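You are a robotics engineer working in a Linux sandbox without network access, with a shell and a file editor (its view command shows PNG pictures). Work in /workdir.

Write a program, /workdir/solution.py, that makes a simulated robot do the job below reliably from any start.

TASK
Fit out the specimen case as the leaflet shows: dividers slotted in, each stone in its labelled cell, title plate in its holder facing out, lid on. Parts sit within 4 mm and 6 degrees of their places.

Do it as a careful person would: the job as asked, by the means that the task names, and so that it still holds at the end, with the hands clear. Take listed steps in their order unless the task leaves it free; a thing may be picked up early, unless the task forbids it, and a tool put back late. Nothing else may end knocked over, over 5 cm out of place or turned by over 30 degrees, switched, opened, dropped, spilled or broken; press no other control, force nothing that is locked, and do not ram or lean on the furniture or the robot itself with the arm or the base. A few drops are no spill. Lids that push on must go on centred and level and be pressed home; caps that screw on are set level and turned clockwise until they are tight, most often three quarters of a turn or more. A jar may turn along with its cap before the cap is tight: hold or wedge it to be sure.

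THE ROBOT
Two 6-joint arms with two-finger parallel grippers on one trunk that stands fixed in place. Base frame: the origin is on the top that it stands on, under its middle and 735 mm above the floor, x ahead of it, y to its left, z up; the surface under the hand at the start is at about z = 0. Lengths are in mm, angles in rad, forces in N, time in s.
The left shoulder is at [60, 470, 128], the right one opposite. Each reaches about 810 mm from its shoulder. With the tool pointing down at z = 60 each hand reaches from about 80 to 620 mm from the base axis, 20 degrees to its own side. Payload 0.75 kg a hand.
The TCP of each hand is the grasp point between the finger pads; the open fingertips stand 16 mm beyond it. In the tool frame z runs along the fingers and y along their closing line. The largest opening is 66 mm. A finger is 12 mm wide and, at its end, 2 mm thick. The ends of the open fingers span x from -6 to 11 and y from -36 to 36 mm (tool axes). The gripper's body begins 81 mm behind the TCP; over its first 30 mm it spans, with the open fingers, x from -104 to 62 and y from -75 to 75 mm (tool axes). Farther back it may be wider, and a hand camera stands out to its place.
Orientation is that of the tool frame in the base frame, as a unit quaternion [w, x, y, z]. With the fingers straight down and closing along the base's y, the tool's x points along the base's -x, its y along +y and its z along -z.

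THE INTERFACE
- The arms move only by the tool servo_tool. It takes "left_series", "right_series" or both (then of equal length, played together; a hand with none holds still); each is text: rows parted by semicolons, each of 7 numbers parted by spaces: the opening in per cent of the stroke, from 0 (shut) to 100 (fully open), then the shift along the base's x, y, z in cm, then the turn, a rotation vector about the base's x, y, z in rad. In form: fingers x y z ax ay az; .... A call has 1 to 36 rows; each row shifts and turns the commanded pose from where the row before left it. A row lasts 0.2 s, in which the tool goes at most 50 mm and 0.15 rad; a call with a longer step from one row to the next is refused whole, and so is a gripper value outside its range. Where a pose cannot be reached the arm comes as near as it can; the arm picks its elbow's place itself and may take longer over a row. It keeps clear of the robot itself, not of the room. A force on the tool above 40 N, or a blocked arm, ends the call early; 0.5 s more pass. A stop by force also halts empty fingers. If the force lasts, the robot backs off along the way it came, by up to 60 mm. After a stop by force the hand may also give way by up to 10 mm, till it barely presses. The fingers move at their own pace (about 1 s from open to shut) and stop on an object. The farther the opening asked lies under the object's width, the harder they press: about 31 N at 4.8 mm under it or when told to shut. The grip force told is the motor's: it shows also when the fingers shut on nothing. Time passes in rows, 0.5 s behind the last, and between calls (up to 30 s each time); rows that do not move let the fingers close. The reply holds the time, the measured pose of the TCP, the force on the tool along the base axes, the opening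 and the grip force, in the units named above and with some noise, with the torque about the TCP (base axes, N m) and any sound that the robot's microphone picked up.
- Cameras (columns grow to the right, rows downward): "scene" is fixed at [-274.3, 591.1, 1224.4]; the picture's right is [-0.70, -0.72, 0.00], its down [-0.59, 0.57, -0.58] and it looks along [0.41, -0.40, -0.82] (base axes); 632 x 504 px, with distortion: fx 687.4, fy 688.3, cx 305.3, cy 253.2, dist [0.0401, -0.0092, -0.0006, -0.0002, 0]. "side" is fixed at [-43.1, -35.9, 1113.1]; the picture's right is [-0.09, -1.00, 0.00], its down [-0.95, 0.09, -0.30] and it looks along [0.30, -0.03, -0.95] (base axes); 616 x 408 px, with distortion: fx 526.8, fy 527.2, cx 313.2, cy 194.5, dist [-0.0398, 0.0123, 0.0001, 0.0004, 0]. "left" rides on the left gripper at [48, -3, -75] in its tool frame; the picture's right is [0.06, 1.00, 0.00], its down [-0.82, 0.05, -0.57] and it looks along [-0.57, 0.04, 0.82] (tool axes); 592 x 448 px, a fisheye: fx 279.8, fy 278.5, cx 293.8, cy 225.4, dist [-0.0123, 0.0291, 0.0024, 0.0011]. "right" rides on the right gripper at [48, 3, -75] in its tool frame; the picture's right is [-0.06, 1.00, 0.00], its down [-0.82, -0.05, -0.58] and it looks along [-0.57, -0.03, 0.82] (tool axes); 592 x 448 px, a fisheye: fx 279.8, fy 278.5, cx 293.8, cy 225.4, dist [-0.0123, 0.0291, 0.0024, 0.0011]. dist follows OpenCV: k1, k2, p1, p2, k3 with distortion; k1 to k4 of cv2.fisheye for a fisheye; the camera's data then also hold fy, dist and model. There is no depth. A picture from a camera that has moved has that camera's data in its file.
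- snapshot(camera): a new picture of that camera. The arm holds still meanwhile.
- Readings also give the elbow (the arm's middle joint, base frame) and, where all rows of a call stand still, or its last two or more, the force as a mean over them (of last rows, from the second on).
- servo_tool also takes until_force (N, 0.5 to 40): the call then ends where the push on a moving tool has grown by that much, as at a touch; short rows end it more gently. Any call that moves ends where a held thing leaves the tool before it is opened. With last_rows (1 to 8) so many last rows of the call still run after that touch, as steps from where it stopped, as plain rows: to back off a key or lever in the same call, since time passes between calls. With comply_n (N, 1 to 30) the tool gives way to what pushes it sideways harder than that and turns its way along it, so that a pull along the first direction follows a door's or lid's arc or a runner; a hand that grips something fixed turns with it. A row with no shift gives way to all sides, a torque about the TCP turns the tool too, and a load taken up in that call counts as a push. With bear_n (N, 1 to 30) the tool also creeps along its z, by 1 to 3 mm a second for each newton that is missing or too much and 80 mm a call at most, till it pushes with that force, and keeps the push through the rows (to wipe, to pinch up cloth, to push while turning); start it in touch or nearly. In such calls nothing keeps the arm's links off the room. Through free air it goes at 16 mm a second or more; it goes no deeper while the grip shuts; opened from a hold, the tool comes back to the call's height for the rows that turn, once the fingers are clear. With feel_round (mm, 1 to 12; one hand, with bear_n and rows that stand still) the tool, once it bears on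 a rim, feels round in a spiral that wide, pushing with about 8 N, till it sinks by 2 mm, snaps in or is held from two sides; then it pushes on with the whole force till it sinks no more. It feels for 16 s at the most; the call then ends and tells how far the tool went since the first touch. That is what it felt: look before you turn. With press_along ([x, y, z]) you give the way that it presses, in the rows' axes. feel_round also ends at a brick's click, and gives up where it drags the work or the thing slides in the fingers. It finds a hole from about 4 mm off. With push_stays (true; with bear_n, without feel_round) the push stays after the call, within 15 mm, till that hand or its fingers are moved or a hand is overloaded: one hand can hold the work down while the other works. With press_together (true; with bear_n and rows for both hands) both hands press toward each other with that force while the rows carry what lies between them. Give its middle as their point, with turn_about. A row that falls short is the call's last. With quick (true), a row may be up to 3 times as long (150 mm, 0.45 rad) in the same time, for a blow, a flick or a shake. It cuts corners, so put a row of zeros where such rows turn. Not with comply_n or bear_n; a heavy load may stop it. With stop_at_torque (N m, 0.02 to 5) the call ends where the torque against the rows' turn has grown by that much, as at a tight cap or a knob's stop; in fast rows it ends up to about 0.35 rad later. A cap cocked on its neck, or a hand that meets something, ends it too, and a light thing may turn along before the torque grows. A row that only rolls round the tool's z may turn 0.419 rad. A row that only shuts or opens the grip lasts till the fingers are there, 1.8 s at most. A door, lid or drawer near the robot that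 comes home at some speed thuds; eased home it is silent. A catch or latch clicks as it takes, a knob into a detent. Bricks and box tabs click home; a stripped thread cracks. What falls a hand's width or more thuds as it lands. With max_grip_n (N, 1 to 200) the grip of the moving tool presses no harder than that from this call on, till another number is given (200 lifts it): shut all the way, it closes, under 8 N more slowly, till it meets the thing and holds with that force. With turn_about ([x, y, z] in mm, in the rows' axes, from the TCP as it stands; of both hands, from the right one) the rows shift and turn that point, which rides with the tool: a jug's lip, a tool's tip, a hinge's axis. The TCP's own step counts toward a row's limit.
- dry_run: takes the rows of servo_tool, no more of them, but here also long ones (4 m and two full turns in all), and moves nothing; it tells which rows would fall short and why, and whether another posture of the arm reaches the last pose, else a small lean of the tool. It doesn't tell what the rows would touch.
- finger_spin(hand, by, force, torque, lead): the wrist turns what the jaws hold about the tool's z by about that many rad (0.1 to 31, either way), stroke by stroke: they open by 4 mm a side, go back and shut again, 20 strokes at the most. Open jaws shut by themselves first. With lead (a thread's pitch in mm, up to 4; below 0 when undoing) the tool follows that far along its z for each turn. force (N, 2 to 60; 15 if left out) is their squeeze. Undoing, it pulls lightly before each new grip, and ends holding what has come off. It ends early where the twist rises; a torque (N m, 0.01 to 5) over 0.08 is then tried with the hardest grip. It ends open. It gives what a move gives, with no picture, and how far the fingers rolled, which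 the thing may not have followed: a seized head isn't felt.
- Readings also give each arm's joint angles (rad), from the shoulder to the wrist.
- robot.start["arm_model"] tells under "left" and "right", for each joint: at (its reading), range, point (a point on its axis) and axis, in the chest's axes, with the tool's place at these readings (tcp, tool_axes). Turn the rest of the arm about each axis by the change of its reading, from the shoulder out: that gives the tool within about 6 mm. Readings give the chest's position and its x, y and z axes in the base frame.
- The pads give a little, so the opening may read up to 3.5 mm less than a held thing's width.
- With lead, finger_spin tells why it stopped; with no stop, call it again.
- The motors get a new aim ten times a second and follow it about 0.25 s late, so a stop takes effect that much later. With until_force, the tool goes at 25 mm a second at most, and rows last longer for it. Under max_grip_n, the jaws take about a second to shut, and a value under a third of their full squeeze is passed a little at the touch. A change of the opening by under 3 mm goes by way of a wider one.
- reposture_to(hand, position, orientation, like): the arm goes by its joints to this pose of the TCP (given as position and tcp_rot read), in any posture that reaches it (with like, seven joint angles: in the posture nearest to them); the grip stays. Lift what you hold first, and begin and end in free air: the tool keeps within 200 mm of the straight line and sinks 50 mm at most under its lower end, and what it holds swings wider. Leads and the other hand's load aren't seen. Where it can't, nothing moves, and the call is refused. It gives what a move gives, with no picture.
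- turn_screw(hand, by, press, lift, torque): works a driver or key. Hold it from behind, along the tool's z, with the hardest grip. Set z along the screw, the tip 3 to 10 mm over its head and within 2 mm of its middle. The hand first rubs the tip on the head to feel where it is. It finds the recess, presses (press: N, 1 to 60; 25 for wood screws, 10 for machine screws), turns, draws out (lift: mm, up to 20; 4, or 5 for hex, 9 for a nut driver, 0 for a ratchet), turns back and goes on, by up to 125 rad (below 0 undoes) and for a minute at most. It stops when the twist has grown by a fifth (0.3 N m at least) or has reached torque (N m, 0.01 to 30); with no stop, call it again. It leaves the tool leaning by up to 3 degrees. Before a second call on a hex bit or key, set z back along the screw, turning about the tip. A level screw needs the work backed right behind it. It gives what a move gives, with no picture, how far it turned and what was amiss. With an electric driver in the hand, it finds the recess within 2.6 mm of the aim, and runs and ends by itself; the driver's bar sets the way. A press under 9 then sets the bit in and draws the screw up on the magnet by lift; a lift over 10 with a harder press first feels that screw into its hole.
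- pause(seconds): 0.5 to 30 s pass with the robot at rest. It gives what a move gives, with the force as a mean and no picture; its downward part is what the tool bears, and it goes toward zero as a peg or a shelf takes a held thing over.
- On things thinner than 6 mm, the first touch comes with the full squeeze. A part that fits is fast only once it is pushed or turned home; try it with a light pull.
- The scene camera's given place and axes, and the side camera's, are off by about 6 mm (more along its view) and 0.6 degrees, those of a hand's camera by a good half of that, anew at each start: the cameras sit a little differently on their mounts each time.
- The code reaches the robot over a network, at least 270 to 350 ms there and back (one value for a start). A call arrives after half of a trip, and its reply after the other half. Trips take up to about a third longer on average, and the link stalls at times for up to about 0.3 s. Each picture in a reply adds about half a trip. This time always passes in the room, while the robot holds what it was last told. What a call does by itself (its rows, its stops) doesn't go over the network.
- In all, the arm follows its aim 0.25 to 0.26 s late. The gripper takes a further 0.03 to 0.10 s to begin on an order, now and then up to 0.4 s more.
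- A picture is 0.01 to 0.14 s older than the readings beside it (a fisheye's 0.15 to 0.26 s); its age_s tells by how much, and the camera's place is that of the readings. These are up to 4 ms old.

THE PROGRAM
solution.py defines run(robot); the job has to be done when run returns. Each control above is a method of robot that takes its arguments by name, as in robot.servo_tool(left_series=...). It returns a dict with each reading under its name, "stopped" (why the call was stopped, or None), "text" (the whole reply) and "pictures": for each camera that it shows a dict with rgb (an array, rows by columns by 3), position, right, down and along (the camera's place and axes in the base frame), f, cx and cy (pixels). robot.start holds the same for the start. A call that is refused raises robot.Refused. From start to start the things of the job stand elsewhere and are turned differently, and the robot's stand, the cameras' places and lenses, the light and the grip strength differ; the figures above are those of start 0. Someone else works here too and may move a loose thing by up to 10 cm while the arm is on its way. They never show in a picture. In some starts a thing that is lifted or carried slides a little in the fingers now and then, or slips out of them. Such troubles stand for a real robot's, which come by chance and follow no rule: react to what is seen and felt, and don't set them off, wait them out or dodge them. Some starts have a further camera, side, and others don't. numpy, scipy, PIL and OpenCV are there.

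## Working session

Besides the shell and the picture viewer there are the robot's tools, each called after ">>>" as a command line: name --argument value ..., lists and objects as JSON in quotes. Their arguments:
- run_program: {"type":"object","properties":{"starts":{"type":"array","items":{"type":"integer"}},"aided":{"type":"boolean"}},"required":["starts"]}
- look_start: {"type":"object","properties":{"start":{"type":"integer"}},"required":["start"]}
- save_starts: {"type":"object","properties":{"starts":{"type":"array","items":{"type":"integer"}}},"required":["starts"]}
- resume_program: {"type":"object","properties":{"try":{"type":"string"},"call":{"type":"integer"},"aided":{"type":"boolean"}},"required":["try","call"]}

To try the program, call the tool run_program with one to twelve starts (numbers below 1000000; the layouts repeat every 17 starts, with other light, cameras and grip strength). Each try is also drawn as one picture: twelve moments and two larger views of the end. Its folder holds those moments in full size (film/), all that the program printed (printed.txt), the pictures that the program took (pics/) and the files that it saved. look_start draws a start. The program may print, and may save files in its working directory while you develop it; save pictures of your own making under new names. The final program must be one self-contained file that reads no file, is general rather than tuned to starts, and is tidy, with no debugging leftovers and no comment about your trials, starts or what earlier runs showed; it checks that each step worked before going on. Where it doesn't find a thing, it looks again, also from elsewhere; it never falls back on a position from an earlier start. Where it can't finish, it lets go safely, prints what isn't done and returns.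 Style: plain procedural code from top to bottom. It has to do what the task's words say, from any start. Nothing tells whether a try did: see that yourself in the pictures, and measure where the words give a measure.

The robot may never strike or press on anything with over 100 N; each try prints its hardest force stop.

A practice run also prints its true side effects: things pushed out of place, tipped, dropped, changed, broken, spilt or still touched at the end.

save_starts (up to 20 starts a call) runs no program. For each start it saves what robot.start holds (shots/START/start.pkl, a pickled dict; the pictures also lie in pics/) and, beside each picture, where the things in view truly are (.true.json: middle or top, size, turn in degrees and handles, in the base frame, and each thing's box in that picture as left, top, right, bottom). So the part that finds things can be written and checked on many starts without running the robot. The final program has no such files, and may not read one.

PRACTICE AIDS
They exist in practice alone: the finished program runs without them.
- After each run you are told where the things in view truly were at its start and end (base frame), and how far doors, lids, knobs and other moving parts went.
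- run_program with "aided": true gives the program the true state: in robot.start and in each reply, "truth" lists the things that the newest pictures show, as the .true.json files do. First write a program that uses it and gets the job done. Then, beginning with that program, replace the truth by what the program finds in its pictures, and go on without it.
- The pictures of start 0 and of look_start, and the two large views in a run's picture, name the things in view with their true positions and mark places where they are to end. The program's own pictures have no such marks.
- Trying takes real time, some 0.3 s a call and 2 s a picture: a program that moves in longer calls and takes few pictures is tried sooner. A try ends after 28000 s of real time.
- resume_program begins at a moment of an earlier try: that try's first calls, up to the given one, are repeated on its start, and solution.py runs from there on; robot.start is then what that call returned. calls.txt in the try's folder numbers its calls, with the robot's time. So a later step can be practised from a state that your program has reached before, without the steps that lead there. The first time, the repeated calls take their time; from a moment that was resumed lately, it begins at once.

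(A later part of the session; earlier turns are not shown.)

View /workdir/v/a.png

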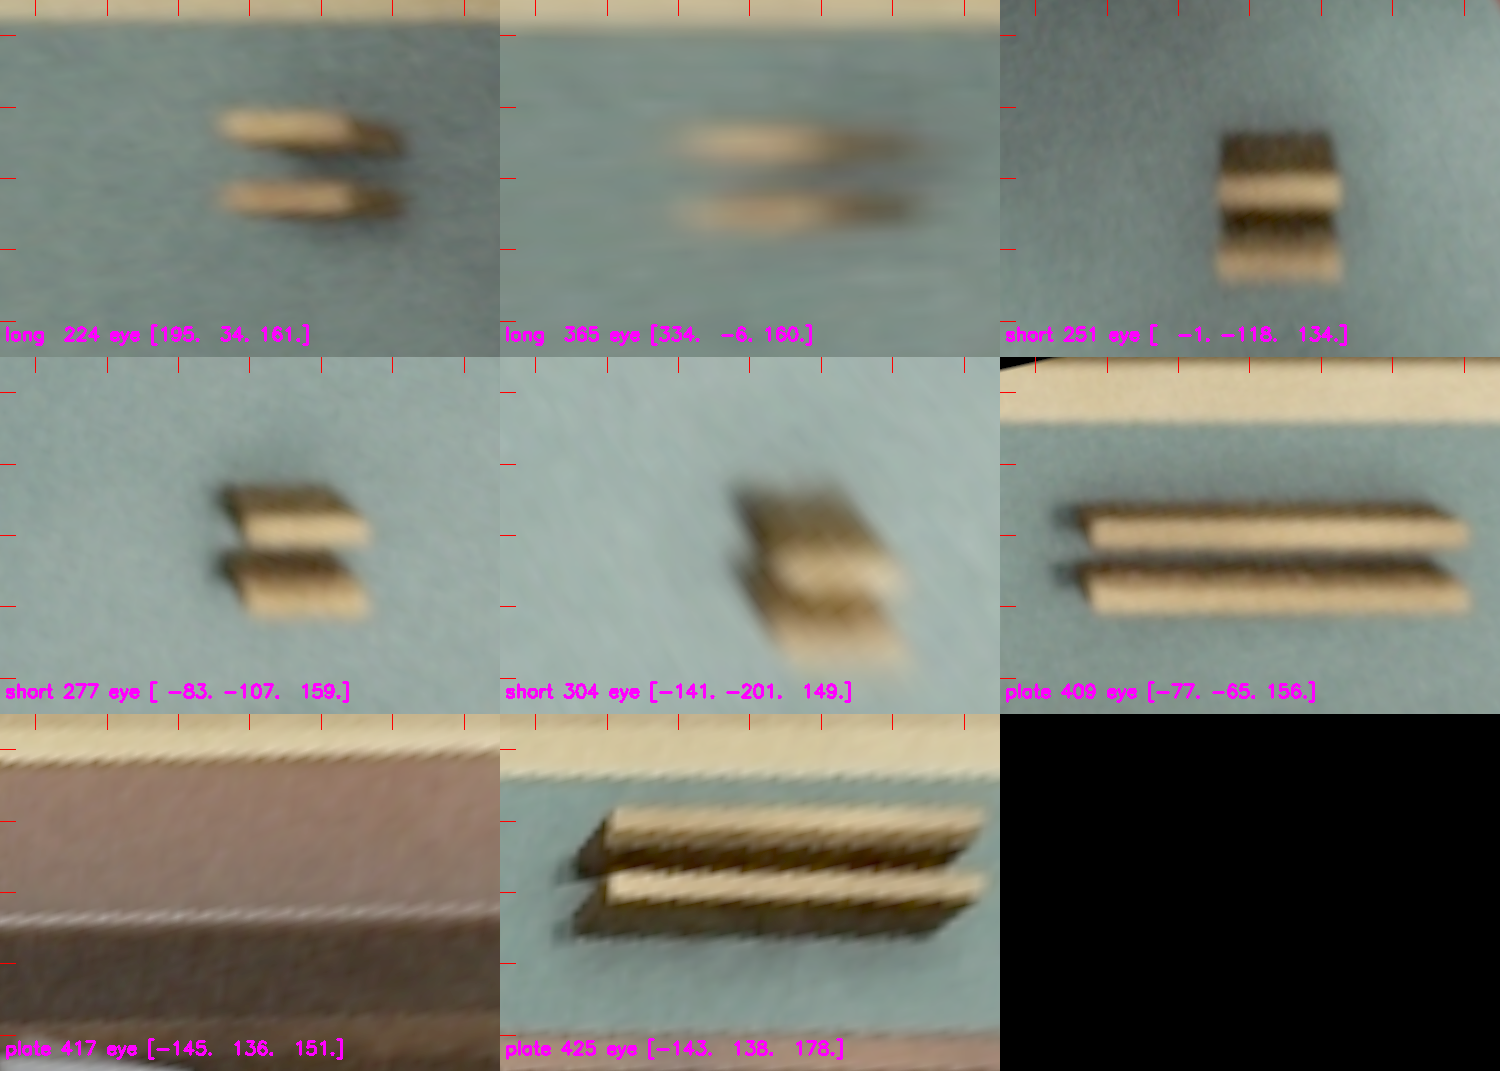

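```bash
cd /workdir; wc -l parts/*.py; ls dev
```

```text
   74 parts/10_geometry.py
  190 parts/20_arms.py
  165 parts/30_room.py
  141 parts/40_pictures.py
   93 parts/45_shapes.py
  110 parts/50_fit.py
  168 parts/60_calibrate.py
   95 parts/70_search.py
  186 parts/75_stones.py
  115 parts/80_locate.py
  166 parts/85_plan.py
  302 parts/90_steps.py
   16 parts/95_run.py
 1821 total
build.py
cal0.pkl
cal1.pkl
cal8.pkl
calib.pkl
cov.npz
cov.py
cov2.py
d1.py
d2.py
d3.py
d4.py
devlog.py
f1.py
f2.py
f3.py
f4.py
fingers.pkl
g1.py
g2.py
g3.py
g4.py
g5.py
g6.py
g7.py
geo.py
kin.py
lib.py
m1.py
m2.py
m3.py
mini.py
mock.py
p1.py
p2.py
p3.py
probe.pkl
q1.py
q2.py
q3.py
q4.py
q5.py
q6.py
q7.py
q8.py
q9.py
r1.py
r2.py
r3.py
r4.py
r5.py
r6.py
r7.py
r8.py
recal.pkl
ringfit.py
ringposes.pkl
rl.py
s1.py
s2.py
sight.pkl
stonefeat.pkl
t1.py
t2.py
t3.py
t4.py
t5.py
t6.py
t7.py
t8.py
t9.py
u.py
v.py
x1.py
x2.py
x3.py
x4.py
```

```bash
cd /workdir; cat parts/00* parts/10* parts/20* parts/30* 2>/dev/null
```

```text
import contextlib
import itertools

import cv2
import numpy as np
from scipy.optimize import least_squares, linear_sum_assignment
from scipy.spatial.transform import Rotation

cv2.setNumThreads(1)


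class Trouble(Exception):
    """A step did not work out."""


# --------------------------------------------------------------------------
# Poses: 4x4 matrices in mm, single or stacked
# --------------------------------------------------------------------------

def shift(x=0.0, y=0.0, z=0.0):
    pose = np.eye(4)
    pose[:3, 3] = x, y, z
    return pose


def turn(axis, angle):
    angle = np.asarray(angle, float)
    pose = np.tile(np.eye(4), angle.shape + (1, 1))
    i, j = {'x': (1, 2), 'y': (2, 0), 'z': (0, 1)}[axis]
    pose[..., i, i] = pose[..., j, j] = np.cos(angle)
    pose[..., j, i] = np.sin(angle)
    pose[..., i, j] = -np.sin(angle)
    return pose


def to_pose(vector):
    """The pose of a position followed by a rotation vector."""
    pose = shift(*vector[:3])
    pose[:3, :3] = cv2.Rodrigues(np.array(vector[3:], float))[0]
    return pose


def gap(start, end):
    """The shift and the turn, along the base axes, that lead from one pose to another."""
    rotation = Rotation.from_matrix(end[:3, :3] @ start[:3, :3].T)
    return np.r_[end[:3, 3] - start[:3, 3], rotation.as_rotvec()]


def inverse(pose):
    return np.linalg.inv(pose)


def apply(pose, points):
    return np.asarray(points) @ pose[:3, :3].T + pose[:3, 3]


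def length(vectors):
    return np.linalg.norm(vectors, axis=-1)


def heading(pose):
    return np.arctan2(pose[1, 0], pose[0, 0])


def box(x, y, z):
    """Middle and half size of the box with these three ranges."""
    low, high = np.sort([x, y, z], axis=1).T
    return np.r_[(low + high) / 2, (high - low) / 2]


def grid(*axes):
    return np.array(list(itertools.product(*axes)), float)


# --------------------------------------------------------------------------
# The arms
# --------------------------------------------------------------------------

HANDS = ('left', 'right')
OTHER = {'left': 'right', 'right': 'left'}
SIDE = {'left': 1, 'right': -1}
SHOULDER = {hand: shift(60, 470 * SIDE[hand], 128) for hand in HANDS}
UPPER_ARM, UPPER_LEAN = np.hypot(60, 300), np.arctan2(60, 300)
FOREARM, WRIST_TO_TCP, FULL_OPENING = 300.0, 199.7, 66.0
JOINT_LOW = np.array([-2.9, -1.6, 0.48, -1.9, 0.35, -2.92])
JOINT_HIGH = np.array([2.9, 1.15, 2.9, 1.9, 2.08, 2.92])
POINTING_DOWN = np.diag([-1.0, 1, -1, 1])
CAMERA_MOUNT = {'left': to_pose([48, -3, -74.8, -0.4905, -0.4614, 1.4593]),
                'right': to_pose([48, 3, -74.0, -0.4694, -0.4977, 1.5742])}
# Usual size of an arm's errors: six joint zeros, its stand, its camera's mount.
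ERROR_SIZE = np.repeat([0.02, 0.05, 3, 0.005, 4, 0.005], 3)

arms = {}       # for each hand: joints, opening, errors, held thing
things = {}     # for each thing that has been found: pose, shape
doubted = set()  # the things that are no longer where they were seen
session = {}    # the robot


def free_hands():
    return [hand for hand in HANDS if not arms[hand]['held']]


def nearest_hand(point):
    return min(free_hands(), key=lambda hand: length(SHOULDER[hand][:3, 3] - point))


def links(hand, joints):
    """Poses of the elbow and of the TCP for these joint angles."""
    q = np.moveaxis(np.asarray(joints), -1, 0)
    elbow = (SHOULDER[hand] @ turn('z', q[0]) @ turn('y', q[1]) @ shift(60, 0, 300)
             @ turn('y', q[2] - np.pi / 2))
    tool = (elbow @ shift(FOREARM) @ turn('x', q[3]) @ turn('y', q[4]) @ turn('x', q[5])
            @ turn('y', np.pi / 2) @ shift(z=WRIST_TO_TCP))
    return elbow, tool


def solve_joints(hand, tool):
    """Joint angles for a pose of the TCP; the arm is stretched out where it is too far."""
    wrist = tool[..., :3, 3] - tool[..., :3, 2] * WRIST_TO_TCP - SHOULDER[hand][:3, 3]
    x, y, z = np.moveaxis(wrist, -1, 0)
    cosine = (length(wrist) ** 2 - UPPER_ARM ** 2 - FOREARM ** 2) / (2 * UPPER_ARM * FOREARM)
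    bend = np.arccos(np.clip(cosine, -1, 1))
    swing = np.arctan2(y, x)
    lean = (np.arctan2(np.hypot(x, y), z) - UPPER_LEAN
            - np.arctan2(FOREARM * np.sin(bend), UPPER_ARM + FOREARM * np.cos(bend)))
    elbow = bend + UPPER_LEAN
    rest = turn('y', np.pi / 2 - lean - elbow) @ turn('z', -swing) @ tool @ turn('y', -np.pi / 2)
    return np.stack([swing, lean, elbow, np.arctan2(rest[..., 1, 0], -rest[..., 2, 0]),
                     np.arccos(np.clip(rest[..., 0, 0], -1, 1)),
                     np.arctan2(rest[..., 0, 1], rest[..., 0, 2])], axis=-1)


def tool_pose(hand, joints=None, errors=None):
    """Where the TCP truly is when the joints read like this (as now, if not given)."""
    joints = arms[hand]['joints'] if joints is None else joints
    errors = arms[hand]['errors'] if errors is None else errors
    return to_pose(errors[6:12]) @ links(hand, joints + errors[:6])[1]


def joints_for(hand, tool):
    """The joint readings at which the TCP truly has this pose."""
    errors = arms[hand]['errors']
    return solve_joints(hand, inverse(to_pose(errors[6:12])) @ tool) - errors[:6]


def joint_margin(joints):
    return np.minimum(joints - JOINT_LOW, JOINT_HIGH - joints).min(axis=-1)


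def motor_aim(hand, joints, push):
    """The pose to command so that the soft joints come to these angles.

    Each joint sags under the arm's weight and trails by its friction; push (-1 to 1)
    is the share of that friction which the motor is to take up, and which way.
    """
    elbow, tool = links(hand, joints + np.r_[np.zeros((1, 6)), np.eye(6) * 1e-4])
    energy = (0.52 * elbow[:, 2, 3] + 0.6 * (elbow @ [150, 0, 0, 1])[:, 2]
              + 0.9 * (tool @ [-15, 0, -105, 1])[:, 2])
    torque = (energy[0] - energy[1:]) * 98.1
    sag = torque * [0, 2.85, 2.4, 12, 12, 0]
    friction = np.array([4.8, 3.5 + 1.15 * abs(torque[1]), 8, 2.6, 1.5, 5.8])
    return links(hand, joints + (friction * push - sag) / 1000)[1]


def take_readings(reply):
    for hand in HANDS:
        w, x, y, z = reply[hand + '_tcp_rot']
        tool = to_pose(np.r_[reply[hand + '_position'],
                             Rotation.from_quat([x, y, z, w]).as_rotvec()])
        arms[hand].update(joints=solve_joints(hand, tool), width=reply[hand + '_gripper_width'])
        if arms[hand]['held']:
            things[arms[hand]['held']]['pose'] = tool_pose(hand) @ arms[hand]['in_hand']


def check_grips():
    """Notice a thing that has slipped out: the fingers have then closed further."""
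    for arm in arms.values():
        if arm['held'] and arm['width'] < 0.4 * arm['grip']:
            name, arm['held'] = arm['held'], None
            doubted.add(name)
            raise Trouble(f'the {name} has slipped out of the fingers')


def servo(hand, steps, **options):
    """Send rows of shifts and turns (mm, rad). Tells why the arm was stopped, if it was."""
    percent = np.clip(100 * arms[hand]['opening'] / FULL_OPENING, 0, 100)
    rows = []
    for step in steps:
        parts = 1 + int(max(length(step[:3]) / 49, length(step[3:]) / 0.148))
        values = percent, *step[:3] / 10 / parts, *step[3:] / parts
        rows += [' '.join(f'{value:.5f}' for value in values)] * parts
    for first in range(0, len(rows), 36):
        series = {hand + '_series': '; '.join(rows[first:first + 36])}
        reply = session['robot'].servo_tool(**series, **options)
        take_readings(reply)
        if reply['stopped'] or len(steps) > 4:
            arms[hand]['aimed'] = arms[hand]['joints']
        check_grips()
        if reply['stopped']:
            return reply['stopped']
    return None


def follow(hand, path, boost=1.0, **options):
    """Run through a list of joint angles, one a row, and ease off the motors at its end."""
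    arm = arms[hand]
    aims = [motor_aim(hand, arm['aimed'], 0)]
    for before, joints in zip([arm['joints'], *path], path):
        aims.append(motor_aim(hand, joints, boost * np.clip((joints - before) / 0.002, -1, 1)))
    aims += [aims[-1], aims[-1], motor_aim(hand, path[-1], 0)]
    stopped = servo(hand, [gap(a, b) for a, b in zip(aims, aims[1:])], **options)
    # A small miss is partly chance, so only half of it is put down to the aim.
    miss = gap(tool_pose(hand), tool_pose(hand, path[-1]))
    by_chance = not stopped and length(miss[:3]) < 3.5
    arm['aimed'] = (arm['joints'] + path[-1]) / 2 if by_chance else arm['joints']
    return stopped


def paced(hand, path, step):
    """Rows along a dense path of joint angles, with a gentle start and end."""
    tools = links(hand, path)[1]
    strides = np.maximum(length(np.diff(tools[:, :3, 3], axis=0)) / step,
                         length(np.diff(tools[:, :3, :3], axis=0).reshape(-1, 9)) / 0.16)
    covered = np.r_[0, np.cumsum(strides + 1e-9)]
    speeds = np.minimum(1, 0.45 * np.arange(1, np.ceil(covered[-1] / 2) + 2))
    marks = np.cumsum(np.r_[speeds, speeds[::-1]])
    marks *= covered[-1] / marks[-1]
    return np.stack([np.interp(marks, covered, angles) for angles in path.T], axis=1)


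def straight_path(hand, start, end):
    way = gap(start, end)
    tools = []
    for share in np.linspace(0, 1, 3 + int(length(way[:3]) / 8 + length(way[3:]) / 0.05)):
        tools.append(to_pose(way * share) @ shift(*-start[:3, 3]) @ start)
        tools[-1][:3, 3] += start[:3, 3]
    return joints_for(hand, np.array(tools))


def slide(hand, goal, step=20, **options):
    """Move the TCP in a straight line. Tells why the arm was stopped, if it was."""
    path = straight_path(hand, tool_pose(hand), goal)
    if joint_margin(path).min() < -0.1:
        raise Trouble(f'the {hand} arm cannot reach that far')
    return follow(hand, paced(hand, path, step), **options)


def settle(hand, goal, within=0.7, lever=60):
    """Correct what the joints' friction has left, until the TCP is that near its goal."""
    for _ in range(3):
        miss = gap(tool_pose(hand), goal)
        if max(length(miss[:3]), length(miss[3:]) * lever) < within:
            return
        if length(miss[:3]) > 8 or length(miss[3:]) > 0.05:
            slide(hand, goal)
        else:
            follow(hand, [joints_for(hand, goal)], boost=0.7)


def set_opening(hand, opening):
    arms[hand]['opening'] = min(opening, FULL_OPENING)
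    servo(hand, np.zeros((4, 6)))


# --------------------------------------------------------------------------
# Keeping clear of things
# --------------------------------------------------------------------------

MAT_TOP = 9.0
LOOSE_TOP, HOVER = 50.0, 74.0    # no way leads lower than the one; hands wait at the other
BODY_BALLS = np.array(
    [(0, y, -104, 30) for y in (-50, 0, 50)] + [(50, 0, -88, 18), (0, 0, -150, 46)]
    + [(x, y, -120, 34) for x in (-35, -75) for y in (-20, 20)] + [(0, 0, -205, 58)], float)
FIXTURES = np.array([box((-56, 56), (-56, 56), (0, 70)), box((-30, 30), (-30, 30), (0, 1100))])
STANDS = {hand: [(68, 470 * SIDE[hand], 11, x, y, 11) for x, y in ((100, 42), (72, 72), (42, 100))]
          for hand in HANDS}


def finger_points(opening, side):
    """Corners of one finger's outline at several heights, in the tool frame."""
    return np.array([(x, side * (opening / 2 + y), 16 - up)
                     for up in (0, 6, 12, 18, 24, 30, 36, 44, 52, 61, 74)
                     for x in (-1.5 - 0.42 * up, 4, 9 + 0.2 * up if up < 60 else 31)
                     for y in (0.11 * up, 0.5 + 0.47 * up)])


def hand_balls(opening, load=None):
    """Balls (x, y, z, radius in the tool frame) that cover the hand and what it holds."""
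    points = [finger_points(opening, side) for side in (-1, 1)]
    points = np.vstack(points + ([] if load is None else [load]))
    carriages = [(0, side * (opening / 2 + 14), -68, 28) for side in (-1, 1)]
    return np.vstack([np.c_[points, np.zeros(len(points))], carriages, BODY_BALLS])


def carried_points(name, in_hand):
    """Points all over a thing's boxes, in the frame of the hand that holds it."""
    return apply(in_hand, np.vstack([
        grid(*[np.linspace(m - h, m + h, 2 + int(h / 12)) for m, h in zip(part[:3], part[3:])])
        for part in things[name]['shape']['boxes']]))


def arm_balls(hand, joints, balls):
    """Middles (pose, ball, xyz) and radii of the balls that cover an arm."""
    errors = arms[hand]['errors']
    elbow, tool = to_pose(errors[6:12]) @ np.array(links(hand, np.atleast_2d(joints) + errors[:6]))
    in_hand = balls[:, :3] @ tool[:, :3, :3].transpose(0, 2, 1) + tool[:, None, :3, 3]
    along = np.linspace(0, 1, 6)[:, None]
    joint = elbow[:, None, :3, 3]
    forearm = joint + along * FOREARM * elbow[:, None, :3, 0]
    upper = joint + 0.8 * along * (SHOULDER[hand][:3, 3] - joint)
    return np.concatenate([in_hand, forearm, upper], axis=1), np.r_[balls[:, 3], [50] * 12]


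def present_balls(hand):
    arm = arms[hand]
    load = carried_points(arm['held'], arm['in_hand']) if arm['held'] else None
    return hand_balls(max(arm['width'], arm['opening']), load)


def box_distance(points, boxes):
    outside = np.abs(points[..., None, :] - boxes[:, :3]) - boxes[:, 3:]
    return (length(np.maximum(outside, 0)) + np.minimum(outside.max(axis=-1), 0)).min(axis=-1)


def clearance(hand, joints, balls=None, ignore=(), floor=LOOSE_TOP, other_arm=True):
    """For each row of joint angles, how near the arm comes to anything (60 mm at most)."""
    middles, radii = arm_balls(hand, joints, present_balls(hand) if balls is None else balls)
    room = np.minimum(middles[..., 2] - radii - floor, 60)
    obstacles = [(np.eye(4), np.vstack([FIXTURES, STANDS[hand]]))]
    obstacles += [(thing['pose'], thing['shape']['boxes']) for name, thing in things.items()
                  if name not in (*ignore, *doubted, arms[hand]['held'])]
    for pose, boxes in obstacles:
        local = apply(inverse(pose), middles)
        low, high = (boxes[:, :3] - boxes[:, 3:]).min(0), (boxes[:, :3] + boxes[:, 3:]).max(0)
        near = np.maximum(low - local, local - high).max(axis=-1) - radii < room
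        away = box_distance(local[near], boxes) - np.broadcast_to(radii, near.shape)[near]
        room[near] = np.minimum(room[near], away)
    room = room.min(axis=1)
    return np.minimum(room, arm_gap(hand, middles, radii)) if other_arm else room


def arm_gap(hand, middles, radii):
    """For each pose, the distance of an arm's balls from the other arm as that stands now."""
    other = OTHER[hand]
    theirs, sizes = arm_balls(other, arms[other]['joints'], hand_balls(arms[other]['width']))
    return ball_distance(middles, radii, theirs[0], sizes)


def ball_distance(middles, radii, others, other_radii):
    """For each pose, the least distance of its balls from a set of other balls."""
    keep, keep_other = thinned(radii), thinned(other_radii)
    apart = length(middles[:, keep, None] - others[keep_other])
    return (apart - np.maximum(radii[keep, None], 4) - np.maximum(other_radii[keep_other], 4)
            ).min(axis=(1, 2))


def thinned(radii):
    return (radii > 0) | (np.arange(len(radii)) % 5 == 0)


def rest_joints(hand):
    return joints_for(hand, shift(260, 400 * SIDE[hand], 230) @ POINTING_DOWN)


def free_path(hand, goal):
    """A dense path of joint angles to the goal that keeps off everything known, or None."""
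    start = arms[hand]['joints']

    def raised(joints, up, least=0.0):
        tool = tool_pose(hand, joints)
        for back in np.linspace(least, 0.4, 9):
            inward = (SHOULDER[hand][:2, 3] - tool[:2, 3]) * back
            higher = joints_for(hand, shift(*inward, up) @ tool)
            if joint_margin(higher) > 0:
                return higher
        return joints

    routes = [[]]
    for via in ([], [rest_joints(hand)]):
        for up in (40, 90, 150):
            routes += [[raised(start, up), *via, raised(goal, up)], [*via, raised(goal, up)],
                       [raised(start, up), *via],
                       [raised(start, up - 30, 0.25), *via, raised(goal, up - 30, 0.25)]]
    ends = clearance(hand, [start, goal]) - 2
    for route in routes if ends[1] > 2 else ():
        corners = [start, *route, goal]
        path = np.vstack([np.linspace(a, b, 2 + int(np.abs(b - a) @ [40, 40, 30, 15, 15, 10]))
                          for a, b in zip(corners, corners[1:])])
        places = links(hand, path)[1][:, :3, 3]
        wanted = np.minimum(ends[0] + length(places - places[0]) / 5,
                            ends[1] + length(places - places[-1]) / 5)
        if (clearance(hand, path) > np.minimum(wanted, 22)).all():
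            return path
    return None


def travel(hand, goal):
    """Take the arm through free air to these joint angles; the other arm makes room."""
    other = OTHER[hand]
    path = free_path(hand, goal)
    crowded = path is None or arm_gap(hand, *arm_balls(hand, goal, present_balls(hand)))[0] < 50
    if crowded and not arms[other]['held']:
        aside = free_path(other, rest_joints(other))
        if aside is not None:
            follow(other, paced(other, aside, 40))
            path = free_path(hand, goal)
    if path is None:
        raise Trouble(f'the {hand} arm has no free way')
    if follow(hand, paced(hand, path, 30 if arms[hand]['held'] else 40)):
        raise Trouble(f'the {hand} arm was stopped on its way')


def rest(hand):
    if np.abs(arms[hand]['joints'] - rest_joints(hand)).max() > 0.1:
        travel(hand, rest_joints(hand))


def hover_pose(hand, tool):
    """The tool pose right above this one at which the hand and its load clear the case."""
    balls = present_balls(hand)
    return shift(z=max(HOVER - (apply(tool, balls[:, :3])[:, 2] - balls[:, 3]).min(), 0)) @ tool


def rise(hand):
    goal = hover_pose(hand, tool_pose(hand))
    if goal[2, 3] > tool_pose(hand)[2, 3] + 5 and slide(hand, goal, step=14):
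        raise Trouble(f'the {hand} hand was stopped on its way up')
```

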